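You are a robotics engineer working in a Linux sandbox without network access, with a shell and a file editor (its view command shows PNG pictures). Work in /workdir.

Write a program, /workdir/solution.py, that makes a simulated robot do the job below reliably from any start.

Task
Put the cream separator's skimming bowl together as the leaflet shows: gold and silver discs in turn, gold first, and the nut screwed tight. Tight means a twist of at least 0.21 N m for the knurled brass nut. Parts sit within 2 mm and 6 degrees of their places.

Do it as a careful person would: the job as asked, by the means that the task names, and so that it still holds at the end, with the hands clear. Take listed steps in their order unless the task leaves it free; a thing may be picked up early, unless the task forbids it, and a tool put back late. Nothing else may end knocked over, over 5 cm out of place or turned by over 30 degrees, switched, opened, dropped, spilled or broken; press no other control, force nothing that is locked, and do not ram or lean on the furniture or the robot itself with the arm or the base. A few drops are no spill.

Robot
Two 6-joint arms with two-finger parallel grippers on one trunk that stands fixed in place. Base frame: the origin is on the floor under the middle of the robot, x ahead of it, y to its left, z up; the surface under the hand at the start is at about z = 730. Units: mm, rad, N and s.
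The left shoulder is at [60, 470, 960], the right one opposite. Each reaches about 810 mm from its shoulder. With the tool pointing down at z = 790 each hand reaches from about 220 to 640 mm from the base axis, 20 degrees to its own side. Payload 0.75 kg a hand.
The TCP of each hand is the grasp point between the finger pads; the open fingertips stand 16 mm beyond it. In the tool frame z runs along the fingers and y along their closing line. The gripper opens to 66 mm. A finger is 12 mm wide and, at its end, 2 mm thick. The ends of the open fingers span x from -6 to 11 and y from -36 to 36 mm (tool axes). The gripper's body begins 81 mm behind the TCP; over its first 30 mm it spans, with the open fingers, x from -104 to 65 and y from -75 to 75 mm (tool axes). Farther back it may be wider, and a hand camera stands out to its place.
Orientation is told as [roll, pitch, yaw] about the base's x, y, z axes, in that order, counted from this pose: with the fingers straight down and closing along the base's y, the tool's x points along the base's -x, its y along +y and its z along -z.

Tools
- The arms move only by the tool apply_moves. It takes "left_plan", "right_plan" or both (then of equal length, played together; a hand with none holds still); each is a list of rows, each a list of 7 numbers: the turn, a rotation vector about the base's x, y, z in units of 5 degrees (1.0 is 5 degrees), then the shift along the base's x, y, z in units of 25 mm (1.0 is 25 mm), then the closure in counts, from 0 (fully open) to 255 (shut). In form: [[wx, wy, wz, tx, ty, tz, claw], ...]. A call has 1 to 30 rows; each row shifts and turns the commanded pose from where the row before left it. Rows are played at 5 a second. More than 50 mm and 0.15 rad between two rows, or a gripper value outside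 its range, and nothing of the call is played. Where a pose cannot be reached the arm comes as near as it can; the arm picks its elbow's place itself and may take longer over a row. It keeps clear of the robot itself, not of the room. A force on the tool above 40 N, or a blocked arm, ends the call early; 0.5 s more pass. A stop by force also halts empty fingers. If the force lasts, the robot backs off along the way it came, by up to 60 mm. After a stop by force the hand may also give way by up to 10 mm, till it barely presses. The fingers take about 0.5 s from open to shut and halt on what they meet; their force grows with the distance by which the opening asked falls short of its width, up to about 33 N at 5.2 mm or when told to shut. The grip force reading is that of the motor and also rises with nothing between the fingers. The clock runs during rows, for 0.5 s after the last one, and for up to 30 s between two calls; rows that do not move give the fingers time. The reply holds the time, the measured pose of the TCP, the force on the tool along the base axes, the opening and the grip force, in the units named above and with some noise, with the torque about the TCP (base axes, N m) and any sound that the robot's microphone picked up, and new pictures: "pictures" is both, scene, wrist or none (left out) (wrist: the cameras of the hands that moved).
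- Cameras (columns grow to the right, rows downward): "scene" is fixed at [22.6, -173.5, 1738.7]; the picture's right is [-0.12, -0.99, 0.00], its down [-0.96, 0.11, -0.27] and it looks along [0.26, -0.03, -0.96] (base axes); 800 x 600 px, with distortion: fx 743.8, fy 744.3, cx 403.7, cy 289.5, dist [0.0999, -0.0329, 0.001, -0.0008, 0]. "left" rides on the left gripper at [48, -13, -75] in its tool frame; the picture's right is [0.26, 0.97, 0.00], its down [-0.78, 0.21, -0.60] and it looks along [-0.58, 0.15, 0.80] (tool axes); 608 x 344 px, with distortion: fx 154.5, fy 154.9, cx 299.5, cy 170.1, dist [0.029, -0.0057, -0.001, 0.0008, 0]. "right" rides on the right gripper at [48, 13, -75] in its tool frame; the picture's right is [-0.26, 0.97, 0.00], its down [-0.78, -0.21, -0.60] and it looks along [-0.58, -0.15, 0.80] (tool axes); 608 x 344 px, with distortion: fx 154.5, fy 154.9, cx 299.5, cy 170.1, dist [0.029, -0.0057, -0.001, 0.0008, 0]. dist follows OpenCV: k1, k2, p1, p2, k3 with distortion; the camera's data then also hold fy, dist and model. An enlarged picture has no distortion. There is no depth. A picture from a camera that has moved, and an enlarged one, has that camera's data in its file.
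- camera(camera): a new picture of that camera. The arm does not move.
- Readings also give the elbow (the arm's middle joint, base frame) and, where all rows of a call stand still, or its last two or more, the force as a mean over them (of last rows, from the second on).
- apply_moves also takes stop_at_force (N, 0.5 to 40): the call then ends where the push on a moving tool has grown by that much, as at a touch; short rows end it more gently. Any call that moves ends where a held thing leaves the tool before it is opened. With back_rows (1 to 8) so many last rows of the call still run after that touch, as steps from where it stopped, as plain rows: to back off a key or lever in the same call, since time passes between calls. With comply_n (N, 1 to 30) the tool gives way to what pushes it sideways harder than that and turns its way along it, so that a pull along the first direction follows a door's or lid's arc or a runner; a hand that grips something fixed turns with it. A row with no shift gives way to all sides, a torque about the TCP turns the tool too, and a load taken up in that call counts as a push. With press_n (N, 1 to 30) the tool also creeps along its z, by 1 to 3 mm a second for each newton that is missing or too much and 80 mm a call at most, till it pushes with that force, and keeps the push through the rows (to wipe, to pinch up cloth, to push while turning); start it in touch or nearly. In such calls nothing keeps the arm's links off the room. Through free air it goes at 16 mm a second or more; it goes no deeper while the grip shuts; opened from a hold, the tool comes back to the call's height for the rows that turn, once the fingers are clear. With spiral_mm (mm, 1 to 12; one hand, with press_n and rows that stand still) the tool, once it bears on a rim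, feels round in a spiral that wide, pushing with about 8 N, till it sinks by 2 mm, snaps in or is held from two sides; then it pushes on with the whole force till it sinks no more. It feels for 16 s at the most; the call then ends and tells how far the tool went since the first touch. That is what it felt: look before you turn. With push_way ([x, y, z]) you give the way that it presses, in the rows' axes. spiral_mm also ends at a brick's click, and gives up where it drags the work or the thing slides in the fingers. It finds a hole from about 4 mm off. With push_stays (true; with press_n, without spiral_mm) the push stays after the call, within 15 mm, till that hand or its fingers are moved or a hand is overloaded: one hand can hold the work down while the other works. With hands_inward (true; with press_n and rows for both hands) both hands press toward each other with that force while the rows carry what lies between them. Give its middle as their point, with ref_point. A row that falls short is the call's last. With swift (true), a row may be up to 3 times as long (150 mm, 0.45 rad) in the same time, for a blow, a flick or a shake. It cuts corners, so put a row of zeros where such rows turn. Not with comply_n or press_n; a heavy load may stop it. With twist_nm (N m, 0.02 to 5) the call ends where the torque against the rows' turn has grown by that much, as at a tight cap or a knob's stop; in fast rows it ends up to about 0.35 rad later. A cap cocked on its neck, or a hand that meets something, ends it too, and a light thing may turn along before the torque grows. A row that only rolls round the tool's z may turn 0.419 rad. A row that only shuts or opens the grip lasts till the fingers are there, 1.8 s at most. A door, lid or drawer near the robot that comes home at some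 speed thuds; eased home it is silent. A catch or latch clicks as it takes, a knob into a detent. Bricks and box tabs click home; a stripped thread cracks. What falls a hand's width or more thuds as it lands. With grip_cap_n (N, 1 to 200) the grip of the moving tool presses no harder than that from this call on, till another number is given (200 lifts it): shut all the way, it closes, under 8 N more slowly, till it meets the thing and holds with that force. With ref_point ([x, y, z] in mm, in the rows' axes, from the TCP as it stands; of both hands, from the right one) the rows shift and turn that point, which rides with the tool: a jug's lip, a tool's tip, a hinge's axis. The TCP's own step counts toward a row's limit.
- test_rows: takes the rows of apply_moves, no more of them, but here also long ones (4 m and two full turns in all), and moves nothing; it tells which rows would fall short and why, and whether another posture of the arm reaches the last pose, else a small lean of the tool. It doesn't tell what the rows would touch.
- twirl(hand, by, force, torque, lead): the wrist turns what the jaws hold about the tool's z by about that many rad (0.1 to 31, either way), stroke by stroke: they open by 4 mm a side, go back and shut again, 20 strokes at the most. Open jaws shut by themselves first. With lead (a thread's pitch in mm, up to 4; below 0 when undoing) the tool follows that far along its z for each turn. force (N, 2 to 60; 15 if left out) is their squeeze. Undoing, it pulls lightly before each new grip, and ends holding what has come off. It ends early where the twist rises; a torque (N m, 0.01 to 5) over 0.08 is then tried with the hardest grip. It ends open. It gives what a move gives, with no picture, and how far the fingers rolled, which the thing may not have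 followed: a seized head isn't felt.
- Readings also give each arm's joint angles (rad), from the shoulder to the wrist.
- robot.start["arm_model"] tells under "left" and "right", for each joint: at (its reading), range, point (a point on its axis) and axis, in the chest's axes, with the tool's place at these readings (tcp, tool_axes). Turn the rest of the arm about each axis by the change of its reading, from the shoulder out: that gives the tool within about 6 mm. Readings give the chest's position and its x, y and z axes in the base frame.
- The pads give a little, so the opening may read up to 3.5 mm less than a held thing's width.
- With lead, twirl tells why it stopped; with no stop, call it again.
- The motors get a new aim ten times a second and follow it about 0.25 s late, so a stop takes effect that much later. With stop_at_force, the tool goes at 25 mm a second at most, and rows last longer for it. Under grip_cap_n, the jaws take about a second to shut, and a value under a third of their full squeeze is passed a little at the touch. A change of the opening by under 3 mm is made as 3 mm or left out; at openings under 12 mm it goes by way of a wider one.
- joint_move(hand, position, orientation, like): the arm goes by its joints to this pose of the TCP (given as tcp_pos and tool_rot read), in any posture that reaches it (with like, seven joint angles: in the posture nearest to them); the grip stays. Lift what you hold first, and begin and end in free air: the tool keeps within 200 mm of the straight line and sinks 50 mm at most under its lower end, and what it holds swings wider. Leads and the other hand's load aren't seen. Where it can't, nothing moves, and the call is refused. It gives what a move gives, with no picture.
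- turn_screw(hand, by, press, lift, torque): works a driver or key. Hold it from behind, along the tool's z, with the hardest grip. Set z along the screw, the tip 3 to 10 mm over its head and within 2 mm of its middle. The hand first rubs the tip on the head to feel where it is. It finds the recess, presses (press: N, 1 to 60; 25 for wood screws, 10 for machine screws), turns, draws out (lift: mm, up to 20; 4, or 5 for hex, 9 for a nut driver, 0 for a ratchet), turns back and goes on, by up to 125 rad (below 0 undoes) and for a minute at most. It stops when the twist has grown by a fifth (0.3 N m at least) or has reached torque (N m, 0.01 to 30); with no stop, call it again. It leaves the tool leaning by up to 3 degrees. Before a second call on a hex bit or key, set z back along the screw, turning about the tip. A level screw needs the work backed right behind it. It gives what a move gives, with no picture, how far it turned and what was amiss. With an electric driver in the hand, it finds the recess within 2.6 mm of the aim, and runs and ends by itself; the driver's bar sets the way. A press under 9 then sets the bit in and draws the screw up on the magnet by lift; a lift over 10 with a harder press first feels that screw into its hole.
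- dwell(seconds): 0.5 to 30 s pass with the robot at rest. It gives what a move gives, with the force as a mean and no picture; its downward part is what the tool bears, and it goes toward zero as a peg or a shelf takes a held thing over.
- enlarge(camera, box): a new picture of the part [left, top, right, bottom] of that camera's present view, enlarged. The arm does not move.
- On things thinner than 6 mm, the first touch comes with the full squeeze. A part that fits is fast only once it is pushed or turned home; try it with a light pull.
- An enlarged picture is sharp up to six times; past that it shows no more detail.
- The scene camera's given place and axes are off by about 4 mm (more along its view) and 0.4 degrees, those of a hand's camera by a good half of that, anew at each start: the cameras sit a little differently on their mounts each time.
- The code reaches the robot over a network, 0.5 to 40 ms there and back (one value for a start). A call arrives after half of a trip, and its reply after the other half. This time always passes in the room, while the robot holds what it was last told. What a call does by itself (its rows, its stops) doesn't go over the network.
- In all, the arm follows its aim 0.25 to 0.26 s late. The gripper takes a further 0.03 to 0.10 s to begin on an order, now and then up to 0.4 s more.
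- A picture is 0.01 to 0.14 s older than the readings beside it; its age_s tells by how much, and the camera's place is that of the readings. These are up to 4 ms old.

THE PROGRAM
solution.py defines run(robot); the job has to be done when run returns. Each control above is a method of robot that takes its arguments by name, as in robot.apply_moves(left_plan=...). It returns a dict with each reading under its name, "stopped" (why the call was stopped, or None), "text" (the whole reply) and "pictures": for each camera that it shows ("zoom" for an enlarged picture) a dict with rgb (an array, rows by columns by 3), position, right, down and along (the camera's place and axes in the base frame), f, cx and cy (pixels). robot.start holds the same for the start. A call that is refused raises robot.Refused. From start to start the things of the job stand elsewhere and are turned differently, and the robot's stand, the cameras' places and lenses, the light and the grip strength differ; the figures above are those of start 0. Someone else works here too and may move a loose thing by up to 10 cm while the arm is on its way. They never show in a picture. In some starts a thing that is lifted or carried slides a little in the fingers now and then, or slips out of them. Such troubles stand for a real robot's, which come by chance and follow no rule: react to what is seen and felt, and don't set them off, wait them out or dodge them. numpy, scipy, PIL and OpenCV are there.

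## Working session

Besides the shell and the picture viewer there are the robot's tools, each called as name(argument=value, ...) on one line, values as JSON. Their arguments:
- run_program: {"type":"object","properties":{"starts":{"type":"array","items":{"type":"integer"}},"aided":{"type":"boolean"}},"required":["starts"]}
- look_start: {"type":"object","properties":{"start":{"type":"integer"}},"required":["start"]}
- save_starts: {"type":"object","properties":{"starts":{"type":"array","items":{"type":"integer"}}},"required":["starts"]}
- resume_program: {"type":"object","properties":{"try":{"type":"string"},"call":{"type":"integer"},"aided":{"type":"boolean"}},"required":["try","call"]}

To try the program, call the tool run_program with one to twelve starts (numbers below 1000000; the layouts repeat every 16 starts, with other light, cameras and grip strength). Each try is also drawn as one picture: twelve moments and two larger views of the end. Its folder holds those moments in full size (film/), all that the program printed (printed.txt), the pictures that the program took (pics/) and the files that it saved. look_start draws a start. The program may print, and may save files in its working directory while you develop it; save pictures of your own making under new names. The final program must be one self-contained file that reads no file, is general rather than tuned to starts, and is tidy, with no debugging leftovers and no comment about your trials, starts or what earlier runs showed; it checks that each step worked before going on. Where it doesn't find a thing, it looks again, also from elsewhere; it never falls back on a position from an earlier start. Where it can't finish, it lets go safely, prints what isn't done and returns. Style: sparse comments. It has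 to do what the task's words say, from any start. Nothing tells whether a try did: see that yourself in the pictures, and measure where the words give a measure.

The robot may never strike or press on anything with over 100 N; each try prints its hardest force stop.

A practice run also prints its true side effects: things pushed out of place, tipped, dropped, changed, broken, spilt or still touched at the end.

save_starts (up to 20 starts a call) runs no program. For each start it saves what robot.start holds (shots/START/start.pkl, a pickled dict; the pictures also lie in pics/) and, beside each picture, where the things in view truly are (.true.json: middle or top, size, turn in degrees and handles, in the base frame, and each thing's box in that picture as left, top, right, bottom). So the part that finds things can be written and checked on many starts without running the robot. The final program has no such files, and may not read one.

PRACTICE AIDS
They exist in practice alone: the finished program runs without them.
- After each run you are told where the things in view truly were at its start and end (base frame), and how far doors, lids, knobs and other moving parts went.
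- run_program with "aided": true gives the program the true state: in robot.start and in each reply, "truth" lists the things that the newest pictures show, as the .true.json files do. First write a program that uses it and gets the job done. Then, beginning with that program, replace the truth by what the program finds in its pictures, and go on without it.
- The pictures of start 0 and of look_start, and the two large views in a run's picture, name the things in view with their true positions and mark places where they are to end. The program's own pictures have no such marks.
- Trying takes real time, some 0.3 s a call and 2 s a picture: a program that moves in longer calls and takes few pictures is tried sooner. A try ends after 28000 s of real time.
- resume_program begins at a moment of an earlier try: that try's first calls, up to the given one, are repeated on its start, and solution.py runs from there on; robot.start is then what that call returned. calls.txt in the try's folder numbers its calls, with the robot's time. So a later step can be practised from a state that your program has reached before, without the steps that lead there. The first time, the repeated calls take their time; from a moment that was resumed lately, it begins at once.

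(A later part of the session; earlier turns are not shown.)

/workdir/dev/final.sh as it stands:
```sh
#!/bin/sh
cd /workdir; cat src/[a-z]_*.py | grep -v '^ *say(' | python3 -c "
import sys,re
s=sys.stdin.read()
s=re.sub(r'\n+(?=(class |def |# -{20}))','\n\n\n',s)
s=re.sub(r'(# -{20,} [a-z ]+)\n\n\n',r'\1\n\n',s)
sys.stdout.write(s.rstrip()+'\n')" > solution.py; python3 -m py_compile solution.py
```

```bash
cd /workdir && sh dev/final.sh && cp solution.py dev/final_054.py && rm -rf dev/src_ctx8a && cp -r src dev/src_ctx8a; wc solution.py; grep -nE "say\(|open\(|truth|pickle|imwrite|\.save" solution.py | head; grep -c '#' solution.py; awk 'length>130' solution.py | wc -l; grep -n '#' solution.py | cut -c1-170
```

```text
 1683 10964 84442 solution.py
643:    def open(self, width=OPEN, **options):
1154:        arm.open(0, grip_cap_n=part.squeeze)
1196:            taker.open()
1204:            arm.open()
1269:        arm.open(min(arm.OPEN, width))
1274:            arm.open()
1282:        arm.open(ring.width + 9)
1576:        arm.open(nut.width + 14)
1585:        arm.open(0, grip_cap_n=nut.squeeze)
35
5
33:# ---------------------------------------------------------------- poses
114:# ---------------------------------------------------------------- shapes
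210:# Heights above the bench.
249:# ---------------------------------------------------------------- pictures
437:# ---------------------------------------------------------------- arms
508:    # The robot keeps these balls round its gripper (x, y, z, radius) off its stand, whose front and top are at STAND.
514:        self.state = np.r_[np.zeros(10), TABLE, 0]  # joint offsets, sag of shoulder and elbow, the holder's x, y, z, yaw
517:        self.mishaps = []  # poses at which the hand was stopped or gripped in vain
560:    # ---- moving
647:    # ---- seeing
687:    # ---- calibrating
737:# ---------------------------------------------------------------- the bench
741:# The two rims (radius, height) on which a part lies when it has fallen over.
754:        self.W = self.origin = self.last = None  # its pose, where it was taken from, and the place where it went missing
755:        self.aloft = False  # whether it may have got onto the stack
756:        self.searches = 0  # since it was last in the hand
778:        flat = self.shape is DISC and self.W[2, 3] < 12  # then the fingertips only just touch what it lies on
803:    # Balls round the gripper in the tool frame: x, y, z, radius. The fingers' y counts from their opening.
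822:        self.corner = np.array([105, -270, 0.0])  # of the zone that is kept clear for the leaflet; wide until that is seen
823:        self.blocks = []  # where the foot's rest has been seen
887:    # ---- the holder
942:    # ---- the parts
1027:# ---------------------------------------------------------------- handling
1076:    # ---- taking up
1209:    # ---- putting down
1354:# ---------------------------------------------------------------- the job
1357:    SNUG, TIGHT, FIRM = 0.15, 0.245, 0.29  # N m; tight is 0.21 and a margin for the reading
1358:    SWING = 2.0  # of the wrist to either side, rad
1365:        if self.foot.W is not None and self.foot.W[2, 3] > 4 and lean(self.foot.W) < 4 * DEG:  # it stands in its rest
1421:    # ---- the stack
1472:    # ---- the discs
1550:    # ---- the nut
1619:            else:  # a tilted hand cannot turn it
1634:                arm.roll(-0.8)  # it may be cocked on the thread
1638:    # ---- the whole
```

run_program(starts=[70,71,72,73,74,75,76,77,78,79,80,81])

```text
start 70: the program ran to its end; ended at 1153 s after 739 calls; force stops 0; side effects: none; picture: runs/054_start70/film.png
truly, at the start (base frame, mm): bowl foot with spindle middle [324.0, -176.0, 779.0], turned -73.0 degrees; red sealing ring middle [308.0, -314.0, 744.0], turned -89.0 degrees; feed tube middle [360.0, -506.0, 757.0], turned -146.0 degrees; gold cone disc middle [346.0, 86.0, 760.0], turned -91.0 degrees; silver cone disc middle [258.0, 0.0, 760.0], turned -91.0 degrees; gold cone disc middle [261.0, 174.0, 760.0], turned -91.0 degrees; silver cone disc middle [433.0, 85.0, 760.0], turned -91.0 degrees; gold cone disc middle [345.0, -1.0, 760.0], turned -91.0 degrees; silver cone disc middle [348.0, 173.0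, 760.0], turned -91.0 degrees; gold cone disc middle [432.0, -2.0, 760.0], turned -91.0 degrees; silver cone disc middle [259.0, 87.0, 760.0], turned -91.0 degrees; gold cone disc middle [435.0, 172.0, 760.0], turned -91.0 degrees; white top cone middle [399.0, -406.0, 743.0], turned 94.0 degrees; bowl hood middle [585.0, -493.0, 763.0], turned 97.0 degrees; knurled brass nut middle [325.0, -423.0, 737.0], turned -136.0 degrees; pegged draining board middle [346.0, 86.0, 750.0], turned -91.0 degrees
truly, at the end (base frame, mm): bowl foot with spindle middle [405.0, -160.0, 793.0], turned -92.0 degrees; red sealing ring middle [405.0, -160.0, 763.0], turned -123.0 degrees; feed tube middle [405.0, -160.0, 796.0], turned -102.0 degrees; gold cone disc middle [406.0, -160.0, 785.0], turned -105.0 degrees; silver cone disc middle [406.0, -161.0, 782.0], turned -107.0 degrees; gold cone disc middle [406.0, -160.0, 802.0], turned -127.0 degrees; silver cone disc middle [405.0, -160.0, 793.0], turned -124.0 degrees; gold cone disc middle [405.0, -160.0, 779.0], turned -108.0 degrees; silver cone disc middle [406.0, -160.0, 799.0], turned -121.0 degrees; gold cone disc middle [405.0, -160.0, 790.0], turned -92.0 degrees; silver cone disc middle [406.0, -160.0, 788.0], turned -123.0 degrees; gold cone disc middle [406.0, -160.0, 796.0], turned -135.0 degrees; white top cone middle [406.0, -160.0, 811.0], turned 123.0 degrees; bowl hood middle [405.0, -160.0, 798.0], turned 140.0 degrees; knurled brass nut middle [405.0, -160.0, 839.0], turned -113.0 degrees; short end board middle [405.0, 395.0, 769.0], turned -90.0 degrees
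The nut takes a twist of 0.29 N m.
The bowl is assembled and the nut is tight.

start 71: the program ran to its end; ended at 1155 s after 739 calls; force stops 0; side effects: none; picture: runs/054_start71/film.png
truly, at the start (base frame, mm): bowl foot with spindle middle [453.0, -421.0, 779.0], turned 76.0 degrees; red sealing ring middle [288.0, -257.0, 744.0], turned -82.0 degrees; feed tube middle [254.0, -97.0, 757.0], turned 171.0 degrees; gold cone disc middle [347.0, 84.0, 760.0], turned -86.0 degrees; silver cone disc middle [266.0, -8.0, 760.0], turned -86.0 degrees; gold cone disc middle [255.0, 166.0, 760.0], turned -86.0 degrees; silver cone disc middle [434.0, 90.0, 760.0], turned -86.0 degrees; gold cone disc middle [353.0, -2.0, 760.0], turned -86.0 degrees; silver cone disc middle [342.0, 171.0, 760.0], turned -86.0 degrees; gold cone disc middle [440.0, 3.0, 760.0], turned -86.0 degrees; silver cone disc middle [261.0, 79.0, 760.0], turned -86.0 degrees; gold cone disc middle [429.0, 177.0, 760.0], turned -86.0 degrees; white top cone middle [283.0, -387.0, 743.0], turned -124.0 degrees; bowl hood middle [303.0, -503.0, 763.0], turned -161.0 degrees; knurled brass nut middle [584.0, -417.0, 737.0], turned 54.0 degrees; pegged draining board middle [347.0, 84.0, 750.0], turned -86.0 degrees
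truly, at the end (base frame, mm): bowl foot with spindle middle [405.0, -160.0, 793.0], turned 89.0 degrees; red sealing ring middle [404.0, -160.0, 763.0], turned -140.0 degrees; feed tube middle [405.0, -160.0, 796.0], turned 153.0 degrees; gold cone disc middle [405.0, -160.0, 785.0], turned -106.0 degrees; silver cone disc middle [405.0, -160.0, 788.0], turned -104.0 degrees; gold cone disc middle [405.0, -160.0, 802.0], turned -94.0 degrees; silver cone disc middle [405.0, -160.0, 799.0], turned -124.0 degrees; gold cone disc middle [405.0, -160.0, 779.0], turned -100.0 degrees; silver cone disc middle [405.0, -160.0, 793.0], turned -127.0 degrees; gold cone disc middle [405.0, -161.0, 791.0], turned -89.0 degrees; silver cone disc middle [406.0, -161.0, 782.0], turned -93.0 degrees; gold cone disc middle [405.0, -160.0, 796.0], turned -129.0 degrees; bowl hood middle [405.0, -159.0, 798.0], turned -102.0 degrees; knurled brass nut middle [405.0, -160.0, 839.0], turned 117.0 degrees; short end board middle [405.0, 395.0, 769.0], turned -90.0 degrees; short end board middle [405.0, 335.0, 769.0], turned -90.0 degrees
The nut takes a twist of 0.31 N m.
The bowl is assembled and the nut is tight.

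start 72: the program ran to its end; ended at 1289 s after 824 calls; force stops 0; side effects: none; picture: runs/054_start72/film.png
truly, at the start (base frame, mm): bowl foot with spindle middle [287.0, -114.0, 779.0], turned 8.0 degrees; red sealing ring middle [319.0, -308.0, 744.0], turned -111.0 degrees; feed tube middle [284.0, -525.0, 757.0], turned -146.0 degrees; gold cone disc middle [368.0, 87.0, 760.0], turned -93.0 degrees; silver cone disc middle [276.0, 6.0, 760.0], turned -93.0 degrees; gold cone disc middle [287.0, 179.0, 760.0], turned -93.0 degrees; silver cone disc middle [455.0, 82.0, 760.0], turned -93.0 degrees; gold cone disc middle [363.0, 0.0, 760.0], turned -93.0 degrees; silver cone disc middle [373.0, 174.0, 760.0], turned -93.0 degrees; gold cone disc middle [450.0, -5.0, 760.0], turned -93.0 degrees; silver cone disc middle [281.0, 92.0, 760.0], turned -93.0 degrees; gold cone disc middle [460.0, 169.0, 760.0], turned -93.0 degrees; white top cone middle [322.0, -429.0, 743.0], turned -115.0 degrees; bowl hood middle [433.0, -435.0, 763.0], turned 43.0 degrees; knurled brass nut middle [485.0, -543.0, 737.0], turned -33.0 degrees; pegged draining board middle [368.0, 87.0, 750.0], turned -93.0 degrees
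truly, at the end (base frame, mm): bowl foot with spindle middle [405.0, -160.0, 793.0], turned -1.0 degrees; red sealing ring middle [405.0, -160.0, 763.0], turned -123.0 degrees; gold cone disc middle [405.0, -161.0, 784.0], turned -110.0 degrees; silver cone disc middle [405.0, -160.0, 782.0], turned -111.0 degrees; gold cone disc middle [405.0, -161.0, 802.0], turned -103.0 degrees; silver cone disc middle [405.0, -161.0, 799.0], turned -133.0 degrees; gold cone disc middle [405.0, -160.0, 779.0], turned -111.0 degrees; silver cone disc middle [405.0, -161.0, 793.0], turned -126.0 degrees; gold cone disc middle [405.0, -160.0, 790.0], turned -94.0 degrees; silver cone disc middle [405.0, -160.0, 787.0], turned -110.0 degrees; gold cone disc middle [405.0, -161.0, 796.0], turned -140.0 degrees; white top cone middle [405.0, -161.0, 811.0], turned -87.0 degrees; bowl hood middle [405.0, -160.0, 798.0], turned -64.0 degrees; knurled brass nut middle [405.0, -160.0, 839.0], turned 22.0 degrees; short end board middle [405.0, 395.0, 769.0], turned -90.0 degrees; short end board middle [405.0, 335.0, 769.0], turned -90.0 degrees
Trying again, as the feed tube slips out of the fingers.
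Trying again, as the hood slips out of the fingers.
Trying again, as the hood slips out of the fingers.
The nut takes a twist of 0.30 N m.
The bowl is assembled and the nut is tight.

start 73: the program ran to its end; ended at 1100 s after 715 calls; force stops 0; side effects: none; picture: runs/054_start73/film.png
truly, at the start (base frame, mm): bowl foot with spindle middle [454.0, -280.0, 787.0], turned -110.0 degrees; red sealing ring middle [333.0, -341.0, 744.0], turned -60.0 degrees; feed tube middle [470.0, -427.0, 757.0], turned -167.0 degrees; gold cone disc middle [371.0, 48.0, 760.0], turned -93.0 degrees; silver cone disc middle [280.0, -34.0, 760.0], turned -93.0 degrees; gold cone disc middle [288.0, 140.0, 760.0], turned -93.0 degrees; silver cone disc middle [458.0, 44.0, 760.0], turned -93.0 degrees; gold cone disc middle [367.0, -38.0, 760.0], turned -93.0 degrees; silver cone disc middle [375.0, 135.0, 760.0], turned -93.0 degrees; gold cone disc middle [453.0, -43.0, 760.0], turned -93.0 degrees; silver cone disc middle [284.0, 53.0, 760.0], turned -93.0 degrees; gold cone disc middle [462.0, 131.0, 760.0], turned -93.0 degrees; white top cone middle [311.0, -210.0, 743.0], turned 148.0 degrees; bowl hood middle [296.0, -534.0, 763.0], turned 120.0 degrees; knurled brass nut middle [249.0, -357.0, 737.0], turned 79.0 degrees; pegged draining board middle [371.0, 48.0, 750.0], turned -93.0 degrees
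truly, at the end (base frame, mm): bowl foot with spindle middle [405.0, -160.0, 793.0], turned -91.0 degrees; red sealing ring middle [405.0, -160.0, 763.0], turned 30.0 degrees; feed tube middle [405.0, -160.0, 796.0], turned -111.0 degrees; gold cone disc middle [405.0, -160.0, 784.0], turned -109.0 degrees; silver cone disc middle [405.0, -160.0, 787.0], turned -106.0 degrees; gold cone disc middle [405.0, -159.0, 790.0], turned -108.0 degrees; silver cone disc middle [405.0, -159.0, 793.0], turned -108.0 degrees; gold cone disc middle [405.0, -160.0, 779.0], turned -109.0 degrees; silver cone disc middle [405.0, -159.0, 799.0], turned -106.0 degrees; gold cone disc middle [405.0, -159.0, 796.0], turned -91.0 degrees; silver cone disc middle [405.0, -160.0, 782.0], turned -109.0 degrees; gold cone disc middle [405.0, -159.0, 802.0], turned 176.0 degrees; white top cone middle [404.0, -160.0, 811.0], turned 115.0 degrees; bowl hood middle [405.0, -160.0, 798.0], turned -179.0 degrees; knurled brass nut middle [405.0, -160.0, 839.0], turned 101.0 degrees; short end board middle [405.0, 395.0, 769.0], turned -90.0 degrees
The nut takes a twist of 0.25 N m.
The bowl is assembled and the nut is tight.

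start 74: the program ran to its end; ended at 1182 s after 797 calls; force stops 0; side effects: none; picture: runs/054_start74/film.png
truly, at the start (base frame, mm): bowl foot with spindle middle [553.0, -266.0, 787.0], turned -113.0 degrees; red sealing ring middle [409.0, -286.0, 744.0], turned -114.0 degrees; feed tube middle [570.0, -428.0, 757.0], turned 3.0 degrees; gold cone disc middle [465.0, 87.0, 760.0], turned -98.0 degrees; silver cone disc middle [368.0, 12.0, 760.0], turned -98.0 degrees; gold cone disc middle [391.0, 184.0, 760.0], turned -98.0 degrees; silver cone disc middle [552.0, 75.0, 760.0], turned -98.0 degrees; gold cone disc middle [454.0, 0.0, 760.0], turned -98.0 degrees; silver cone disc middle [477.0, 173.0, 760.0], turned -98.0 degrees; gold cone disc middle [540.0, -11.0, 760.0], turned -98.0 degrees; silver cone disc middle [379.0, 98.0, 760.0], turned -98.0 degrees; gold cone disc middle [563.0, 161.0, 760.0], turned -98.0 degrees; white top cone middle [395.0, -116.0, 743.0], turned -29.0 degrees; bowl hood middle [483.0, -502.0, 763.0], turned -104.0 degrees; knurled brass nut middle [361.0, -410.0, 737.0], turned 177.0 degrees; pegged draining board middle [465.0, 87.0, 750.0], turned -98.0 degrees
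truly, at the end (base frame, mm): bowl foot with spindle middle [505.0, -160.0, 793.0], turned -91.0 degrees; red sealing ring middle [505.0, -160.0, 763.0], turned -127.0 degrees; feed tube middle [505.0, -160.0, 796.0], turned 45.0 degrees; gold cone disc middle [505.0, -159.0, 796.0], turned -129.0 degrees; silver cone disc middle [505.0, -160.0, 782.0], turned -136.0 degrees; gold cone disc middle [506.0, -160.0, 790.0], turned -152.0 degrees; silver cone disc middle [505.0, -160.0, 799.0], turned -150.0 degrees; gold cone disc middle [506.0, -160.0, 779.0], turned -108.0 degrees; silver cone disc middle [505.0, -160.0, 793.0], turned -104.0 degrees; gold cone disc middle [506.0, -160.0, 785.0], turned -115.0 degrees; silver cone disc middle [505.0, -160.0, 788.0], turned -133.0 degrees; gold cone disc middle [506.0, -159.0, 802.0], turned -138.0 degrees; white top cone middle [505.0, -160.0, 811.0], turned -41.0 degrees; bowl hood middle [506.0, -160.0, 798.0], turned -80.0 degrees; knurled brass nut middle [505.0, -160.0, 839.0], turned -175.0 degrees; carved flower block middle [390.0, 365.0, 741.0], turned -90.0 degrees
The nut takes a twist of 0.29 N m.
The bowl is assembled and the nut is tight.

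start 75: the program ran to its end; ended at 1935 s after 1381 calls; force stops 0; side effects: none; picture: runs/054_start75/film.png
truly, at the start (base frame, mm): bowl foot with spindle middle [338.0, -148.0, 779.0], turned -117.0 degrees; red sealing ring middle [287.0, -273.0, 744.0], turned -73.0 degrees; feed tube middle [276.0, -435.0, 757.0], turned -10.0 degrees; gold cone disc middle [365.0, 88.0, 760.0], turned -88.0 degrees; silver cone disc middle [281.0, -2.0, 760.0], turned -88.0 degrees; gold cone disc middle [274.0, 172.0, 760.0], turned -88.0 degrees; silver cone disc middle [452.0, 92.0, 760.0], turned -88.0 degrees; gold cone disc middle [368.0, 1.0, 760.0], turned -88.0 degrees; silver cone disc middle [361.0, 175.0, 760.0], turned -88.0 degrees; gold cone disc middle [455.0, 5.0, 760.0], turned -88.0 degrees; silver cone disc middle [278.0, 85.0, 760.0], turned -88.0 degrees; gold cone disc middle [448.0, 179.0, 760.0], turned -88.0 degrees; white top cone middle [400.0, -410.0, 743.0], turned -38.0 degrees; bowl hood middle [591.0, -523.0, 763.0], turned 65.0 degrees; square socket rest middle [455.0, -295.0, 740.0], turned -90.0 degrees; pegged draining board middle [365.0, 88.0, 750.0], turned -88.0 degrees
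truly, at the end (base frame, mm): bowl foot with spindle middle [405.0, -160.0, 793.0], turned -92.0 degrees; red sealing ring middle [405.0, -160.0, 763.0], turned -144.0 degrees; gold cone disc middle [405.0, -159.0, 785.0], turned -116.0 degrees; silver cone disc middle [406.0, -159.0, 782.0], turned -103.0 degrees; gold cone disc middle [405.0, -159.0, 802.0], turned -102.0 degrees; silver cone disc middle [405.0, -160.0, 799.0], turned -128.0 degrees; gold cone disc middle [406.0, -159.0, 779.0], turned -96.0 degrees; silver cone disc middle [405.0, -159.0, 793.0], turned -121.0 degrees; gold cone disc middle [405.0, -159.0, 790.0], turned -90.0 degrees; silver cone disc middle [405.0, -159.0, 787.0], turned -119.0 degrees; gold cone disc middle [405.0, -159.0, 796.0], turned -148.0 degrees; white top cone middle [405.0, -159.0, 811.0], turned -11.0 degrees; bowl hood middle [405.0, -160.0, 798.0], turned 101.0 degrees; knurled brass nut middle [405.0, -160.0, 839.0], turned 88.0 degrees; short end board middle [405.0, 395.0, 769.0], turned -90.0 degrees; short end board middle [405.0, 335.0, 769.0], turned -90.0 degrees
Trying again, as the feed tube slips out of the fingers.
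Trying again, as the nut does not get tight.
The nut takes a twist of 0.26 N m.
The bowl is assembled and the nut is tight.

start 76: the program ran to its end; ended at 1102 s after 692 calls; force stops 0; side effects: none; picture: runs/054_start76/film.png
truly, at the start (base frame, mm): bowl foot with spindle middle [455.0, -218.0, 780.0], turned -175.0 degrees; red sealing ring middle [364.0, -298.0, 744.0], turned -89.0 degrees; feed tube middle [303.0, -413.0, 757.0], turned -156.0 degrees; gold cone disc middle [348.0, 83.0, 760.0], turned -90.0 degrees; silver cone disc middle [261.0, -5.0, 760.0], turned -90.0 degrees; gold cone disc middle [260.0, 169.0, 760.0], turned -90.0 degrees; silver cone disc middle [435.0, 83.0, 760.0], turned -90.0 degrees; gold cone disc middle [348.0, -4.0, 760.0], turned -90.0 degrees; silver cone disc middle [347.0, 170.0, 760.0], turned -90.0 degrees; gold cone disc middle [435.0, -4.0, 760.0], turned -90.0 degrees; silver cone disc middle [261.0, 82.0, 760.0], turned -90.0 degrees; gold cone disc middle [434.0, 170.0, 760.0], turned -90.0 degrees; white top cone middle [324.0, -198.0, 743.0], turned 101.0 degrees; bowl hood middle [334.0, -503.0, 763.0], turned -173.0 degrees; knurled brass nut middle [253.0, -515.0, 737.0], turned 0.0 degrees; pegged seal rest middle [364.0, -298.0, 739.0], turned -89.0 degrees
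truly, at the end (base frame, mm): bowl foot with spindle middle [405.0, -160.0, 793.0], turned 179.0 degrees; red sealing ring middle [405.0, -160.0, 763.0], turned -124.0 degrees; gold cone disc middle [405.0, -160.0, 785.0], turned -104.0 degrees; silver cone disc middle [405.0, -160.0, 788.0], turned -104.0 degrees; gold cone disc middle [405.0, -160.0, 797.0], turned -120.0 degrees; silver cone disc middle [405.0, -160.0, 794.0], turned -106.0 degrees; gold cone disc middle [405.0, -160.0, 779.0], turned -106.0 degrees; silver cone disc middle [405.0, -160.0, 800.0], turned -133.0 degrees; gold cone disc middle [405.0, -160.0, 791.0], turned -91.0 degrees; silver cone disc middle [405.0, -160.0, 782.0], turned -120.0 degrees; gold cone disc middle [405.0, -160.0, 803.0], turned -111.0 degrees; white top cone middle [405.0, -160.0, 812.0], turned 64.0 degrees; bowl hood middle [404.0, -160.0, 798.0], turned -139.0 degrees; knurled brass nut middle [405.0, -160.0, 839.0], turned 51.0 degrees; short end board middle [405.0, 395.0, 769.0], turned -90.0 degrees; short end board middle [405.0, 335.0, 769.0], turned -90.0 degrees
Trying again, as the nut slips out of the fingers.
The nut takes a twist of 0.32 N m.
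The bowl is assembled and the nut is tight.

start 77: the program ran to its end; ended at 1074 s after 716 calls; force stops 0; side effects: none; picture: runs/054_start77/film.png
truly, at the start (base frame, mm): bowl foot with spindle middle [331.0, -415.0, 779.0], turned 92.0 degrees; red sealing ring middle [332.0, -313.0, 744.0], turned -80.0 degrees; feed tube middle [460.0, -420.0, 757.0], turned 10.0 degrees; gold cone disc middle [361.0, 24.0, 760.0], turned -98.0 degrees; silver cone disc middle [263.0, -50.0, 760.0], turned -98.0 degrees; gold cone disc middle [287.0, 122.0, 760.0], turned -98.0 degrees; silver cone disc middle [448.0, 13.0, 760.0], turned -98.0 degrees; gold cone disc middle [350.0, -62.0, 760.0], turned -98.0 degrees; silver cone disc middle [373.0, 111.0, 760.0], turned -98.0 degrees; gold cone disc middle [436.0, -73.0, 760.0], turned -98.0 degrees; silver cone disc middle [275.0, 36.0, 760.0], turned -98.0 degrees; gold cone disc middle [459.0, 99.0, 760.0], turned -98.0 degrees; white top cone middle [321.0, -178.0, 743.0], turned -84.0 degrees; bowl hood middle [467.0, -507.0, 763.0], turned -175.0 degrees; knurled brass nut middle [249.0, -491.0, 737.0], turned -3.0 degrees; pegged draining board middle [361.0, 24.0, 750.0], turned -98.0 degrees
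truly, at the end (base frame, mm): bowl foot with spindle middle [405.0, -160.0, 793.0], turned 89.0 degrees; red sealing ring middle [405.0, -160.0, 763.0], turned -127.0 degrees; feed tube middle [405.0, -160.0, 796.0], turned 84.0 degrees; gold cone disc middle [405.0, -160.0, 779.0], turned -114.0 degrees; silver cone disc middle [405.0, -160.0, 787.0], turned -116.0 degrees; gold cone disc middle [404.0, -160.0, 790.0], turned -130.0 degrees; silver cone disc middle [405.0, -160.0, 793.0], turned -101.0 degrees; gold cone disc middle [405.0, -160.0, 785.0], turned -116.0 degrees; silver cone disc middle [405.0, -160.0, 799.0], turned -118.0 degrees; gold cone disc middle [405.0, -160.0, 796.0], turned -87.0 degrees; silver cone disc middle [404.0, -160.0, 782.0], turned -116.0 degrees; gold cone disc middle [405.0, -160.0, 802.0], turned -122.0 degrees; white top cone middle [405.0, -160.0, 811.0], turned -102.0 degrees; bowl hood middle [405.0, -160.0, 798.0], turned -140.0 degrees; knurled brass nut middle [405.0, -160.0, 839.0], turned 34.0 degrees; short end board middle [405.0, 395.0, 769.0], turned -90.0 degrees
The nut takes a twist of 0.25 N m.
The bowl is assembled and the nut is tight.

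start 78: the program ran to its end; ended at 1059 s after 690 calls; force stops 0; side effects: none; picture: runs/054_start78/film.png
truly, at the start (base frame, mm): bowl foot with spindle middle [494.0, -324.0, 787.0], turned -67.0 degrees; red sealing ring middle [385.0, -338.0, 744.0], turned -88.0 degrees; feed tube middle [526.0, -190.0, 757.0], turned -157.0 degrees; gold cone disc middle [416.0, 25.0, 760.0], turned -81.0 degrees; silver cone disc middle [344.0, -74.0, 760.0], turned -81.0 degrees; gold cone disc middle [317.0, 98.0, 760.0], turned -81.0 degrees; silver cone disc middle [502.0, 39.0, 760.0], turned -81.0 degrees; gold cone disc middle [430.0, -60.0, 760.0], turned -81.0 degrees; silver cone disc middle [403.0, 111.0, 760.0], turned -81.0 degrees; gold cone disc middle [516.0, -47.0, 760.0], turned -81.0 degrees; silver cone disc middle [330.0, 12.0, 760.0], turned -81.0 degrees; gold cone disc middle [489.0, 125.0, 760.0], turned -81.0 degrees; white top cone middle [296.0, -353.0, 743.0], turned -12.0 degrees; bowl hood middle [325.0, -456.0, 763.0], turned -60.0 degrees; knurled brass nut middle [527.0, -514.0, 737.0], turned -119.0 degrees; pegged draining board middle [416.0, 25.0, 750.0], turned -81.0 degrees
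truly, at the end (base frame, mm): bowl foot with spindle middle [455.0, -210.0, 793.0], turned -91.0 degrees; red sealing ring middle [456.0, -210.0, 763.0], turned -140.0 degrees; gold cone disc middle [455.0, -210.0, 779.0], turned -111.0 degrees; silver cone disc middle [455.0, -210.0, 788.0], turned -128.0 degrees; gold cone disc middle [455.0, -210.0, 785.0], turned -112.0 degrees; silver cone disc middle [455.0, -210.0, 799.0], turned -108.0 degrees; gold cone disc middle [455.0, -210.0, 790.0], turned -99.0 degrees; silver cone disc middle [455.0, -210.0, 793.0], turned -130.0 degrees; gold cone disc middle [455.0, -210.0, 802.0], turned -100.0 degrees; silver cone disc middle [454.0, -210.0, 782.0], turned -112.0 degrees; gold cone disc middle [455.0, -210.0, 796.0], turned -140.0 degrees; white top cone middle [455.0, -210.0, 811.0], turned -13.0 degrees; bowl hood middle [455.0, -210.0, 798.0], turned -33.0 degrees; knurled brass nut middle [455.0, -210.0, 839.0], turned -97.0 degrees; short end board middle [455.0, 345.0, 769.0], turned -90.0 degrees; carved flower block middle [340.0, 315.0, 741.0], turned -90.0 degrees
The nut takes a twist of 0.28 N m.
The bowl is assembled and the nut is tight.

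start 79: the program ran to its end; ended at 1028 s after 650 calls; force stops 0; side effects: none; picture: runs/054_start79/film.png
truly, at the start (base frame, mm): bowl foot with spindle middle [295.0, -344.0, 779.0], turned -141.0 degrees; red sealing ring middle [404.0, -343.0, 744.0], turned -97.0 degrees; feed tube middle [320.0, -509.0, 757.0], turned 163.0 degrees; gold cone disc middle [418.0, -33.0, 760.0], turned -92.0 degrees; silver cone disc middle [328.0, -117.0, 760.0], turned -92.0 degrees; gold cone disc middle [334.0, 57.0, 760.0], turned -92.0 degrees; silver cone disc middle [505.0, -37.0, 760.0], turned -92.0 degrees; gold cone disc middle [415.0, -120.0, 760.0], turned -92.0 degrees; silver cone disc middle [421.0, 54.0, 760.0], turned -92.0 degrees; gold cone disc middle [502.0, -124.0, 760.0], turned -92.0 degrees; silver cone disc middle [331.0, -30.0, 760.0], turned -92.0 degrees; gold cone disc middle [508.0, 50.0, 760.0], turned -92.0 degrees; white top cone middle [308.0, -222.0, 743.0], turned -108.0 degrees; bowl hood middle [494.0, -484.0, 763.0], turned 30.0 degrees; knurled brass nut middle [404.0, -507.0, 737.0], turned 160.0 degrees; pegged seal rest middle [404.0, -343.0, 739.0], turned -97.0 degrees
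truly, at the end (base frame, mm): bowl foot with spindle middle [455.0, -210.0, 793.0], turned 179.0 degrees; red sealing ring middle [456.0, -210.0, 763.0], turned -138.0 degrees; feed tube middle [455.0, -210.0, 796.0], turned -155.0 degrees; gold cone disc middle [456.0, -211.0, 785.0], turned -109.0 degrees; silver cone disc middle [456.0, -210.0, 794.0], turned -132.0 degrees; gold cone disc middle [455.0, -210.0, 779.0], turned -131.0 degrees; silver cone disc middle [456.0, -210.0, 800.0], turned -107.0 degrees; gold cone disc middle [455.0, -210.0, 791.0], turned -108.0 degrees; silver cone disc middle [456.0, -211.0, 788.0], turned -125.0 degrees; gold cone disc middle [456.0, -210.0, 797.0], turned -106.0 degrees; silver cone disc middle [455.0, -210.0, 782.0], turned -124.0 degrees; gold cone disc middle [456.0, -210.0, 803.0], turned -121.0 degrees; white top cone middle [456.0, -210.0, 812.0], turned -121.0 degrees; bowl hood middle [455.0, -210.0, 798.0], turned 58.0 degrees; knurled brass nut middle [455.0, -210.0, 839.0], turned -174.0 degrees; carved flower block middle [340.0, 315.0, 741.0], turned -90.0 degrees
The nut takes a twist of 0.30 N m.
The bowl is assembled and the nut is tight.

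start 80: the program ran to its end; ended at 1028 s after 653 calls; force stops 0; side effects: none; picture: runs/054_start80/film.png
truly, at the start (base frame, mm): bowl foot with spindle middle [239.0, -201.0, 779.0], turned -111.0 degrees; red sealing ring middle [358.0, -277.0, 744.0], turned -52.0 degrees; feed tube middle [569.0, -455.0, 757.0], turned -35.0 degrees; gold cone disc middle [363.0, 22.0, 760.0], turned -95.0 degrees; silver cone disc middle [269.0, -57.0, 760.0], turned -95.0 degrees; gold cone disc middle [283.0, 116.0, 760.0], turned -95.0 degrees; silver cone disc middle [449.0, 15.0, 760.0], turned -95.0 degrees; gold cone disc middle [356.0, -64.0, 760.0], turned -95.0 degrees; silver cone disc middle [370.0, 109.0, 760.0], turned -95.0 degrees; gold cone disc middle [442.0, -71.0, 760.0], turned -95.0 degrees; silver cone disc middle [276.0, 29.0, 760.0], turned -95.0 degrees; gold cone disc middle [456.0, 102.0, 760.0], turned -95.0 degrees; white top cone middle [275.0, -384.0, 743.0], turned -110.0 degrees; bowl hood middle [410.0, -541.0, 763.0], turned -90.0 degrees; knurled brass nut middle [337.0, -497.0, 737.0], turned 161.0 degrees; pegged draining board middle [363.0, 22.0, 750.0], turned -95.0 degrees
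truly, at the end (base frame, mm): bowl foot with spindle middle [405.0, -160.0, 793.0], turned -91.0 degrees; red sealing ring middle [406.0, -160.0, 763.0], turned 31.0 degrees; gold cone disc middle [405.0, -159.0, 779.0], turned -111.0 degrees; silver cone disc middle [405.0, -159.0, 782.0], turned -111.0 degrees; gold cone disc middle [405.0, -159.0, 790.0], turned -124.0 degrees; silver cone disc middle [405.0, -159.0, 793.0], turned -95.0 degrees; gold cone disc middle [406.0, -159.0, 785.0], turned -111.0 degrees; silver cone disc middle [405.0, -159.0, 799.0], turned -112.0 degrees; gold cone disc middle [405.0, -159.0, 796.0], turned -112.0 degrees; silver cone disc middle [406.0, -159.0, 787.0], turned -111.0 degrees; gold cone disc middle [405.0, -159.0, 802.0], turned -88.0 degrees; white top cone middle [405.0, -159.0, 811.0], turned -82.0 degrees; bowl hood middle [405.0, -159.0, 798.0], turned -30.0 degrees; knurled brass nut middle [405.0, -160.0, 839.0], turned -160.0 degrees; short end board middle [405.0, 395.0, 769.0], turned -90.0 degrees; short end board middle [405.0, 335.0, 769.0], turned -90.0 degrees
The nut takes a twist of 0.30 N m.
The bowl is assembled and the nut is tight.

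start 81: the program ran to its end; ended at 1116 s after 713 calls; force stops 0; side effects: none; picture: runs/054_start81/film.png
truly, at the start (base frame, mm): bowl foot with spindle middle [462.0, -198.0, 778.0], turned -83.0 degrees; red sealing ring middle [321.0, -332.0, 744.0], turned -88.0 degrees; feed tube middle [481.0, -470.0, 757.0], turned -91.0 degrees; gold cone disc middle [372.0, 100.0, 760.0], turned -97.0 degrees; silver cone disc middle [275.0, 24.0, 760.0], turned -97.0 degrees; gold cone disc middle [295.0, 197.0, 760.0], turned -97.0 degrees; silver cone disc middle [458.0, 90.0, 760.0], turned -97.0 degrees; gold cone disc middle [362.0, 14.0, 760.0], turned -97.0 degrees; silver cone disc middle [382.0, 187.0, 760.0], turned -97.0 degrees; gold cone disc middle [448.0, 4.0, 760.0], turned -97.0 degrees; silver cone disc middle [285.0, 110.0, 760.0], turned -97.0 degrees; gold cone disc middle [468.0, 177.0, 760.0], turned -97.0 degrees; white top cone middle [295.0, -446.0, 743.0], turned -7.0 degrees; bowl hood middle [381.0, -457.0, 763.0], turned 2.0 degrees; knurled brass nut middle [345.0, -567.0, 737.0], turned 141.0 degrees; pegged draining board middle [372.0, 100.0, 750.0], turned -97.0 degrees
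truly, at the end (base frame, mm): bowl foot with spindle middle [405.0, -160.0, 793.0], turned -91.0 degrees; red sealing ring middle [405.0, -160.0, 763.0], turned -122.0 degrees; gold cone disc middle [406.0, -160.0, 785.0], turned -113.0 degrees; silver cone disc middle [405.0, -160.0, 782.0], turned -118.0 degrees; gold cone disc middle [406.0, -160.0, 802.0], turned -107.0 degrees; silver cone disc middle [405.0, -160.0, 793.0], turned -124.0 degrees; gold cone disc middle [405.0, -160.0, 779.0], turned -115.0 degrees; silver cone disc middle [405.0, -160.0, 799.0], turned -136.0 degrees; gold cone disc middle [406.0, -160.0, 790.0], turned -99.0 degrees; silver cone disc middle [405.0, -160.0, 788.0], turned -129.0 degrees; gold cone disc middle [406.0, -160.0, 796.0], turned -142.0 degrees; white top cone middle [405.0, -161.0, 811.0], turned 37.0 degrees; bowl hood middle [405.0, -160.0, 798.0], turned 44.0 degrees; knurled brass nut middle [405.0, -160.0, 839.0], turned -165.0 degrees; short end board middle [405.0, 395.0, 769.0], turned -90.0 degrees; short end board middle [405.0, 335.0, 769.0], turned -90.0 degrees
The nut takes a twist of 0.30 N m.
The bowl is assembled and the nut is tight.
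```

```bash
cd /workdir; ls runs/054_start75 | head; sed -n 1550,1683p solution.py
```

```text
calls.txt
film
film.png
pics
printed.txt
solution.py
    # ---- the nut

    def nut_level(self):
        """How high the nut stands on the spindle; infinite if it is not seen there."""
        arm, place, near = self.right, self.stack.W[:2, 3], np.arange(-3, 4) * 0.8
        heights = np.arange(NUT_SEAT - 3, SPINDLE_TOP + 4)
        view = arm.view(np.vstack([NUT.points + (*place, z) for z in heights[[0, -1]]]), 4)
        poses = places(np.vstack([grid(near, near, z) for z in heights]) + (*place, 0))
        W = poses[np.argmax(view.scan(NUT, inv(view.camera) @ poses, 3))]
        fit = arm.find(self.nut.group, W, [0.8, 0.8, 1.5, 0.02, 0.02, 0.01], 4, view)
        if fit.match > 0.42 and norm(fit.W[:2, 3] - place) < 3:
            self.nut.W = standing(*fit.W[:3, 3])
            return fit.W[2, 3]
        self.nut.lose(self.stack.W[:3, 3])
        return np.inf

    def grip_nut(self):
        """Opens, winds the wrist back and grips the nut anew. Gives its level and the wrist's idle torque."""
        arm, nut = self.right, self.nut

        def centre(within):
            goal = hand(apply(nut.W, nut.grip), heading(-arm.tool[:3, 0])) @ pose(-nut.pinch)
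            if norm(goal[:3, 3] - arm.tool[:3, 3]) > 15:
                arm.glide(goal, pace=5)
            arm.settle(goal, nut.pinch, within)

        arm.open(nut.width + 14)
        arm.roll(-self.SWING - 0.1 - arm.q[5])
        centre(3)
        level = self.nut_level()
        if level > SPINDLE_TOP:
            raise Trouble('the nut is not on its thread')
        centre(0.8)
        arm.roll(0.1, rest=2)
        idle = arm.twist()
        arm.open(0, grip_cap_n=nut.squeeze)
        if not nut.fits(arm.width):
            raise Trouble('the fingers miss the nut')
        return level, idle

    def stroke(self, pace, idle):
        """Turns the nut as far as the wrist goes, at pace rad a row. False if it gets snug before."""
        arm = self.right
        for by in np.diff(np.r_[np.arange(arm.q[5], self.SWING - 0.05, 28.9 * pace), self.SWING]):
            if not arm.roll(by, pace, twist_nm=self.SNUG) or arm.twist() - idle > 0.11:
                return False
        return True

    def tighten(self, idle):
        """Turns on in small steps until the twist is firm or the fingers begin to slip. Gives the greatest twist."""
        arm, start, twists, most = self.right, self.right.tool, [0.0], 0.0
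        while len(twists) < 25 and arm.roll(0.015, rest=3):
            twists.append(arm.twist() - idle)
            most = max(most, np.mean(twists[-2:]))
            if most > self.FIRM or twists[-1] < most - 0.12 or norm((arm.tool - start)[:2, 3]) > 1.5:
                break
        return most

    def screw_nut(self):
        arm, nut, free, idles = self.right, self.nut, True, []
        above = hand((*self.stack.W[:2, 3], self.HIGH - 15), arm.bearing(self.stack.W[:3, 3]))
        if nut.aloft:
            arm.travel(above, self.HIGH - 15)
        if not nut.aloft or self.nut_level() > SPINDLE_TOP:
            self.pick(arm, nut)
            self.lower(arm, self.stack, SPINDLE_TOP + 1, NUT_START - 2)
            nut.W, nut.aloft, arm.load = standing(*self.stack.W[:2, 3], NUT_START), True, None
            if arm.tool[2, 2] < -0.995:
                free = arm.roll(2.7 - arm.q[5], twist_nm=self.SNUG)
            else:  # a tilted hand cannot turn it
                self.withdraw(arm, nut.width + 14)
                arm.travel(above, self.HIGH - 15)
        for _ in range(24):
            level, idle = self.grip_nut()
            idles.append(idle)
            near = level < NUT_SEAT + 2.7
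            if near and not free:
                twist = self.tighten(np.mean(idles))
                if twist > self.TIGHT:
                    print('The nut takes a twist of %.2f N m.' % twist)
                    return self.withdraw(arm, nut.width + 14)
                if twist > self.SNUG:
                    continue
            elif not free:
                arm.roll(-0.8)  # it may be cocked on the thread
            free = self.stroke(0.03 if near else 0.14, np.mean(idles))
        raise Trouble('the nut does not get tight')

    # ---- the whole

    def persist(self, action):
        """Tries an action several times, with the hands freed in between."""
        for tries_left in range(5, -1, -1):
            try:
                return action()
            except Trouble as trouble:
                if not tries_left:
                    raise
                print('Trying again, as %s.' % trouble)
                self.clear_away(self.left)
                with contextlib.suppress(Trouble):
                    self.free_hand(self.right)

    def clear_away(self, arm):
        for action in self.free_hand, self.park:
            with contextlib.suppress(Trouble):
                action(arm)

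    def steps(self):
        """The leaflet's steps in their order: (name, action)."""
        steps = [('finding the parts', self.find_loose), ('finding the holder from the left', self.calibrate_left),
                 ('finding the discs', self.find_discs), ('foot', lambda: self.add(self.foot, HOLDER_TOP, FOOT_SEAT)),
                 ('ring', lambda: self.add(self.ring, BOSS_TOP, RING_SEAT, 10)),
                 ('feed tube', lambda: self.add(self.tube, SPINDLE_TOP, BOSS_TOP))]
        for k, name in enumerate(DISCS):
            level = BOSS_TOP + (k + 1) * DISC_PITCH
            steps.append(('%s %d' % (name, k // 2 + 1), lambda name=name, level=level: self.add_disc(name, level)))
        return steps + [('top cone', lambda: self.add(self.cone, TUBE_TOP, BOSS_TOP + 10 * DISC_PITCH)),
                        ('hood', lambda: self.add(self.hood, SPINDLE_TOP, HOOD_SEAT)),
                        ('nut', self.screw_nut)]


def run(robot):
    job = Job(robot)
    steps = job.steps()
    try:
        while steps:
            job.persist(steps[0][1])
            steps.pop(0)
        print('The bowl is assembled and the nut is tight.')
    except Exception as trouble:
        print('Stopped because %s. Not done: %s.' % (trouble, ', '.join(name for name, _ in steps)))
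    job.clear_away(job.right)
    job.clear_away(job.left)
```

View /workdir/runs/054_start75/film.png

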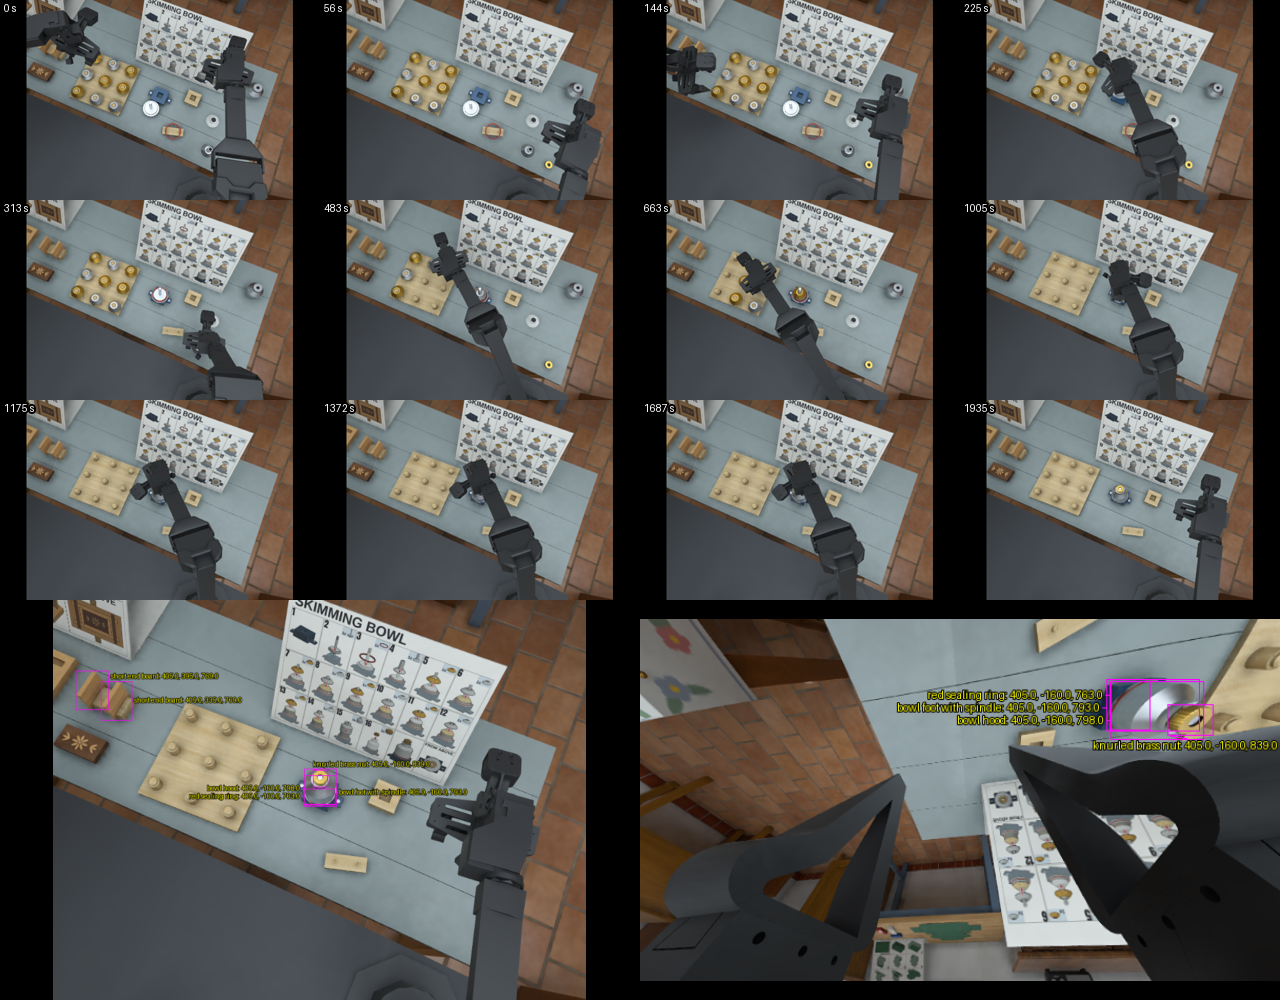

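View /workdir/runs/054_start71/film.png

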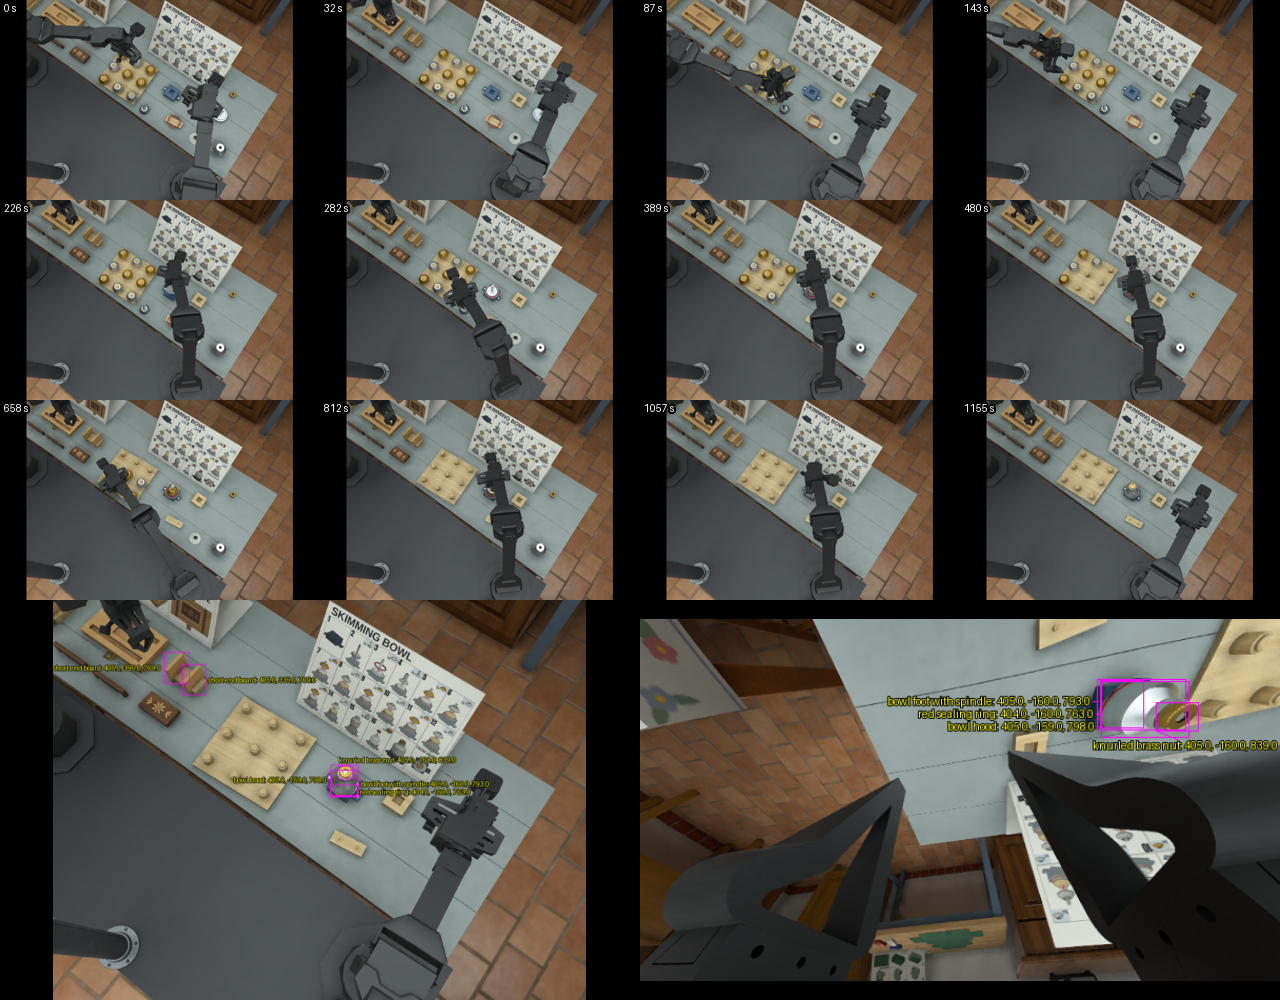

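```bash
cd /workdir && cat runs/054_start75/printed.txt; wc -l runs/054_start75/calls.txt; sed -n '700,790p' runs/054_start75/calls.txt | cut -c1-150; grep -n "def twist" -A14 solution.py; grep -n "def roll" -A18 solution.py; grep -n "'nut'" solution.py
```

```text
Trying again, as the feed tube slips out of the fingers.
Trying again, as the nut does not get tight.
The nut takes a twist of 0.26 N m.
The bowl is assembled and the nut is tight.
1381 runs/054_start75/calls.txt
700 1078.0 s enlarge
701 1079.0 s apply_moves
702 1079.9 s apply_moves
703 1080.8 s apply_moves
704 1081.8 s apply_moves
705 1082.9 s apply_moves
706 1084.0 s apply_moves
707 1090.5 s apply_moves
708 1097.0 s apply_moves
709 1103.5 s apply_moves
710 1110.0 s apply_moves
711 1114.5 s apply_moves
712 1115.6 s apply_moves
713 1122.1 s apply_moves
714 1122.8 s apply_moves
715 1122.9 s enlarge
716 1123.9 s apply_moves
717 1124.8 s apply_moves
718 1125.9 s apply_moves
719 1127.0 s apply_moves
720 1133.5 s apply_moves
721 1140.0 s apply_moves
722 1146.5 s apply_moves
723 1154.2 s apply_moves
724 1155.3 s apply_moves
725 1161.0 s apply_moves
726 1161.9 s apply_moves
727 1161.9 s enlarge
728 1162.9 s apply_moves
729 1163.8 s apply_moves
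730 1164.9 s apply_moves
731 1166.0 s apply_moves
732 1167.3 s apply_moves
733 1168.7 s apply_moves
734 1170.0 s apply_moves
735 1171.3 s apply_moves
736 1172.6 s apply_moves
737 1173.9 s apply_moves
738 1175.2 s apply_moves
739 1176.5 s apply_moves
740 1177.8 s apply_moves
741 1179.1 s apply_moves
742 1180.4 s apply_moves
743 1181.9 s apply_moves
744 1183.0 s apply_moves
745 1184.3 s apply_moves
746 1185.2 s apply_moves
747 1185.2 s enlarge
748 1186.3 s apply_moves
749 1187.2 s apply_moves
750 1188.1 s apply_moves
751 1189.0 s apply_moves
752 1190.1 s apply_moves
753 1191.2 s apply_moves
754 1192.5 s apply_moves
755 1193.8 s apply_moves
756 1195.1 s apply_moves
757 1196.4 s apply_moves
758 1197.7 s apply_moves
759 1199.0 s apply_moves
760 1200.3 s apply_moves
761 1202.7 s apply_moves
762 1203.6 s apply_moves
763 1204.9 s apply_moves
764 1204.9 s enlarge
765 1205.9 s apply_moves
766 1206.8 s apply_moves
767 1207.9 s apply_moves
768 1209.5 s apply_moves
769 1210.8 s apply_moves
770 1212.1 s apply_moves
771 1213.5 s apply_moves
772 1214.8 s apply_moves
773 1216.1 s apply_moves
774 1217.4 s apply_moves
775 1218.7 s apply_moves
776 1220.0 s apply_moves
777 1221.3 s apply_moves
778 1222.6 s apply_moves
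779 1223.9 s apply_moves
780 1225.2 s apply_moves
781 1226.6 s apply_moves
782 1227.7 s apply_moves
783 1229.0 s apply_moves
784 1229.0 s enlarge
785 1230.0 s apply_moves
786 1230.9 s apply_moves
787 1232.0 s apply_moves
788 1233.1 s apply_moves
789 1234.4 s apply_moves
790 1235.8 s apply_moves
639:    def twist(self):
640-        """The torque with which the wrist turns about the tool's z, N m."""
641-        return -self.chain.walk(self.q)[0][:3, 2] @ self.reply[self.side + '_moment']
642-
643-    def open(self, width=OPEN, **options):
644-        self.claw = float(np.clip(255 * (1 - width / self.OPEN), 0, 255))
645-        return self.play([], 2, **options)
646-
647-    # ---- seeing
648-
649-    def view(self, points=None, margin=8.0):
650-        """An enlarged picture that takes in these points of the room, or else the whole view."""
651-        size = np.array(self.lens['rgb'].shape[1::-1])
652-        low, high = np.zeros(2), size
653-        if points is not None:
630:    def roll(self, by, pace=0.14, rest=1, **options):
631-        """Turns the last joint alone, by pace rad a row. False if the move is stopped."""
632-        aims = np.linspace(self.aim, self.aim + np.r_[np.zeros(5), by], int(abs(by) / pace) + 2)[1:]
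633-        try:
634-            self.play(aims, rest, 0, **options)
635-        except Stopped:
636-            return False
637-        return True
638-
639-    def twist(self):
640-        """The torque with which the wrist turns about the tool's z, N m."""
641-        return -self.chain.walk(self.q)[0][:3, 2] @ self.reply[self.side + '_moment']
642-
643-    def open(self, width=OPEN, **options):
644-        self.claw = float(np.clip(255 * (1 - width / self.OPEN), 0, 255))
645-        return self.play([], 2, **options)
646-
647-    # ---- seeing
648-
817:        self.nut = Part('nut', NUT, (0, 0, 7.5), (0, 0, 12), 30, 33)
1669:                        ('nut', self.screw_nut)]
```

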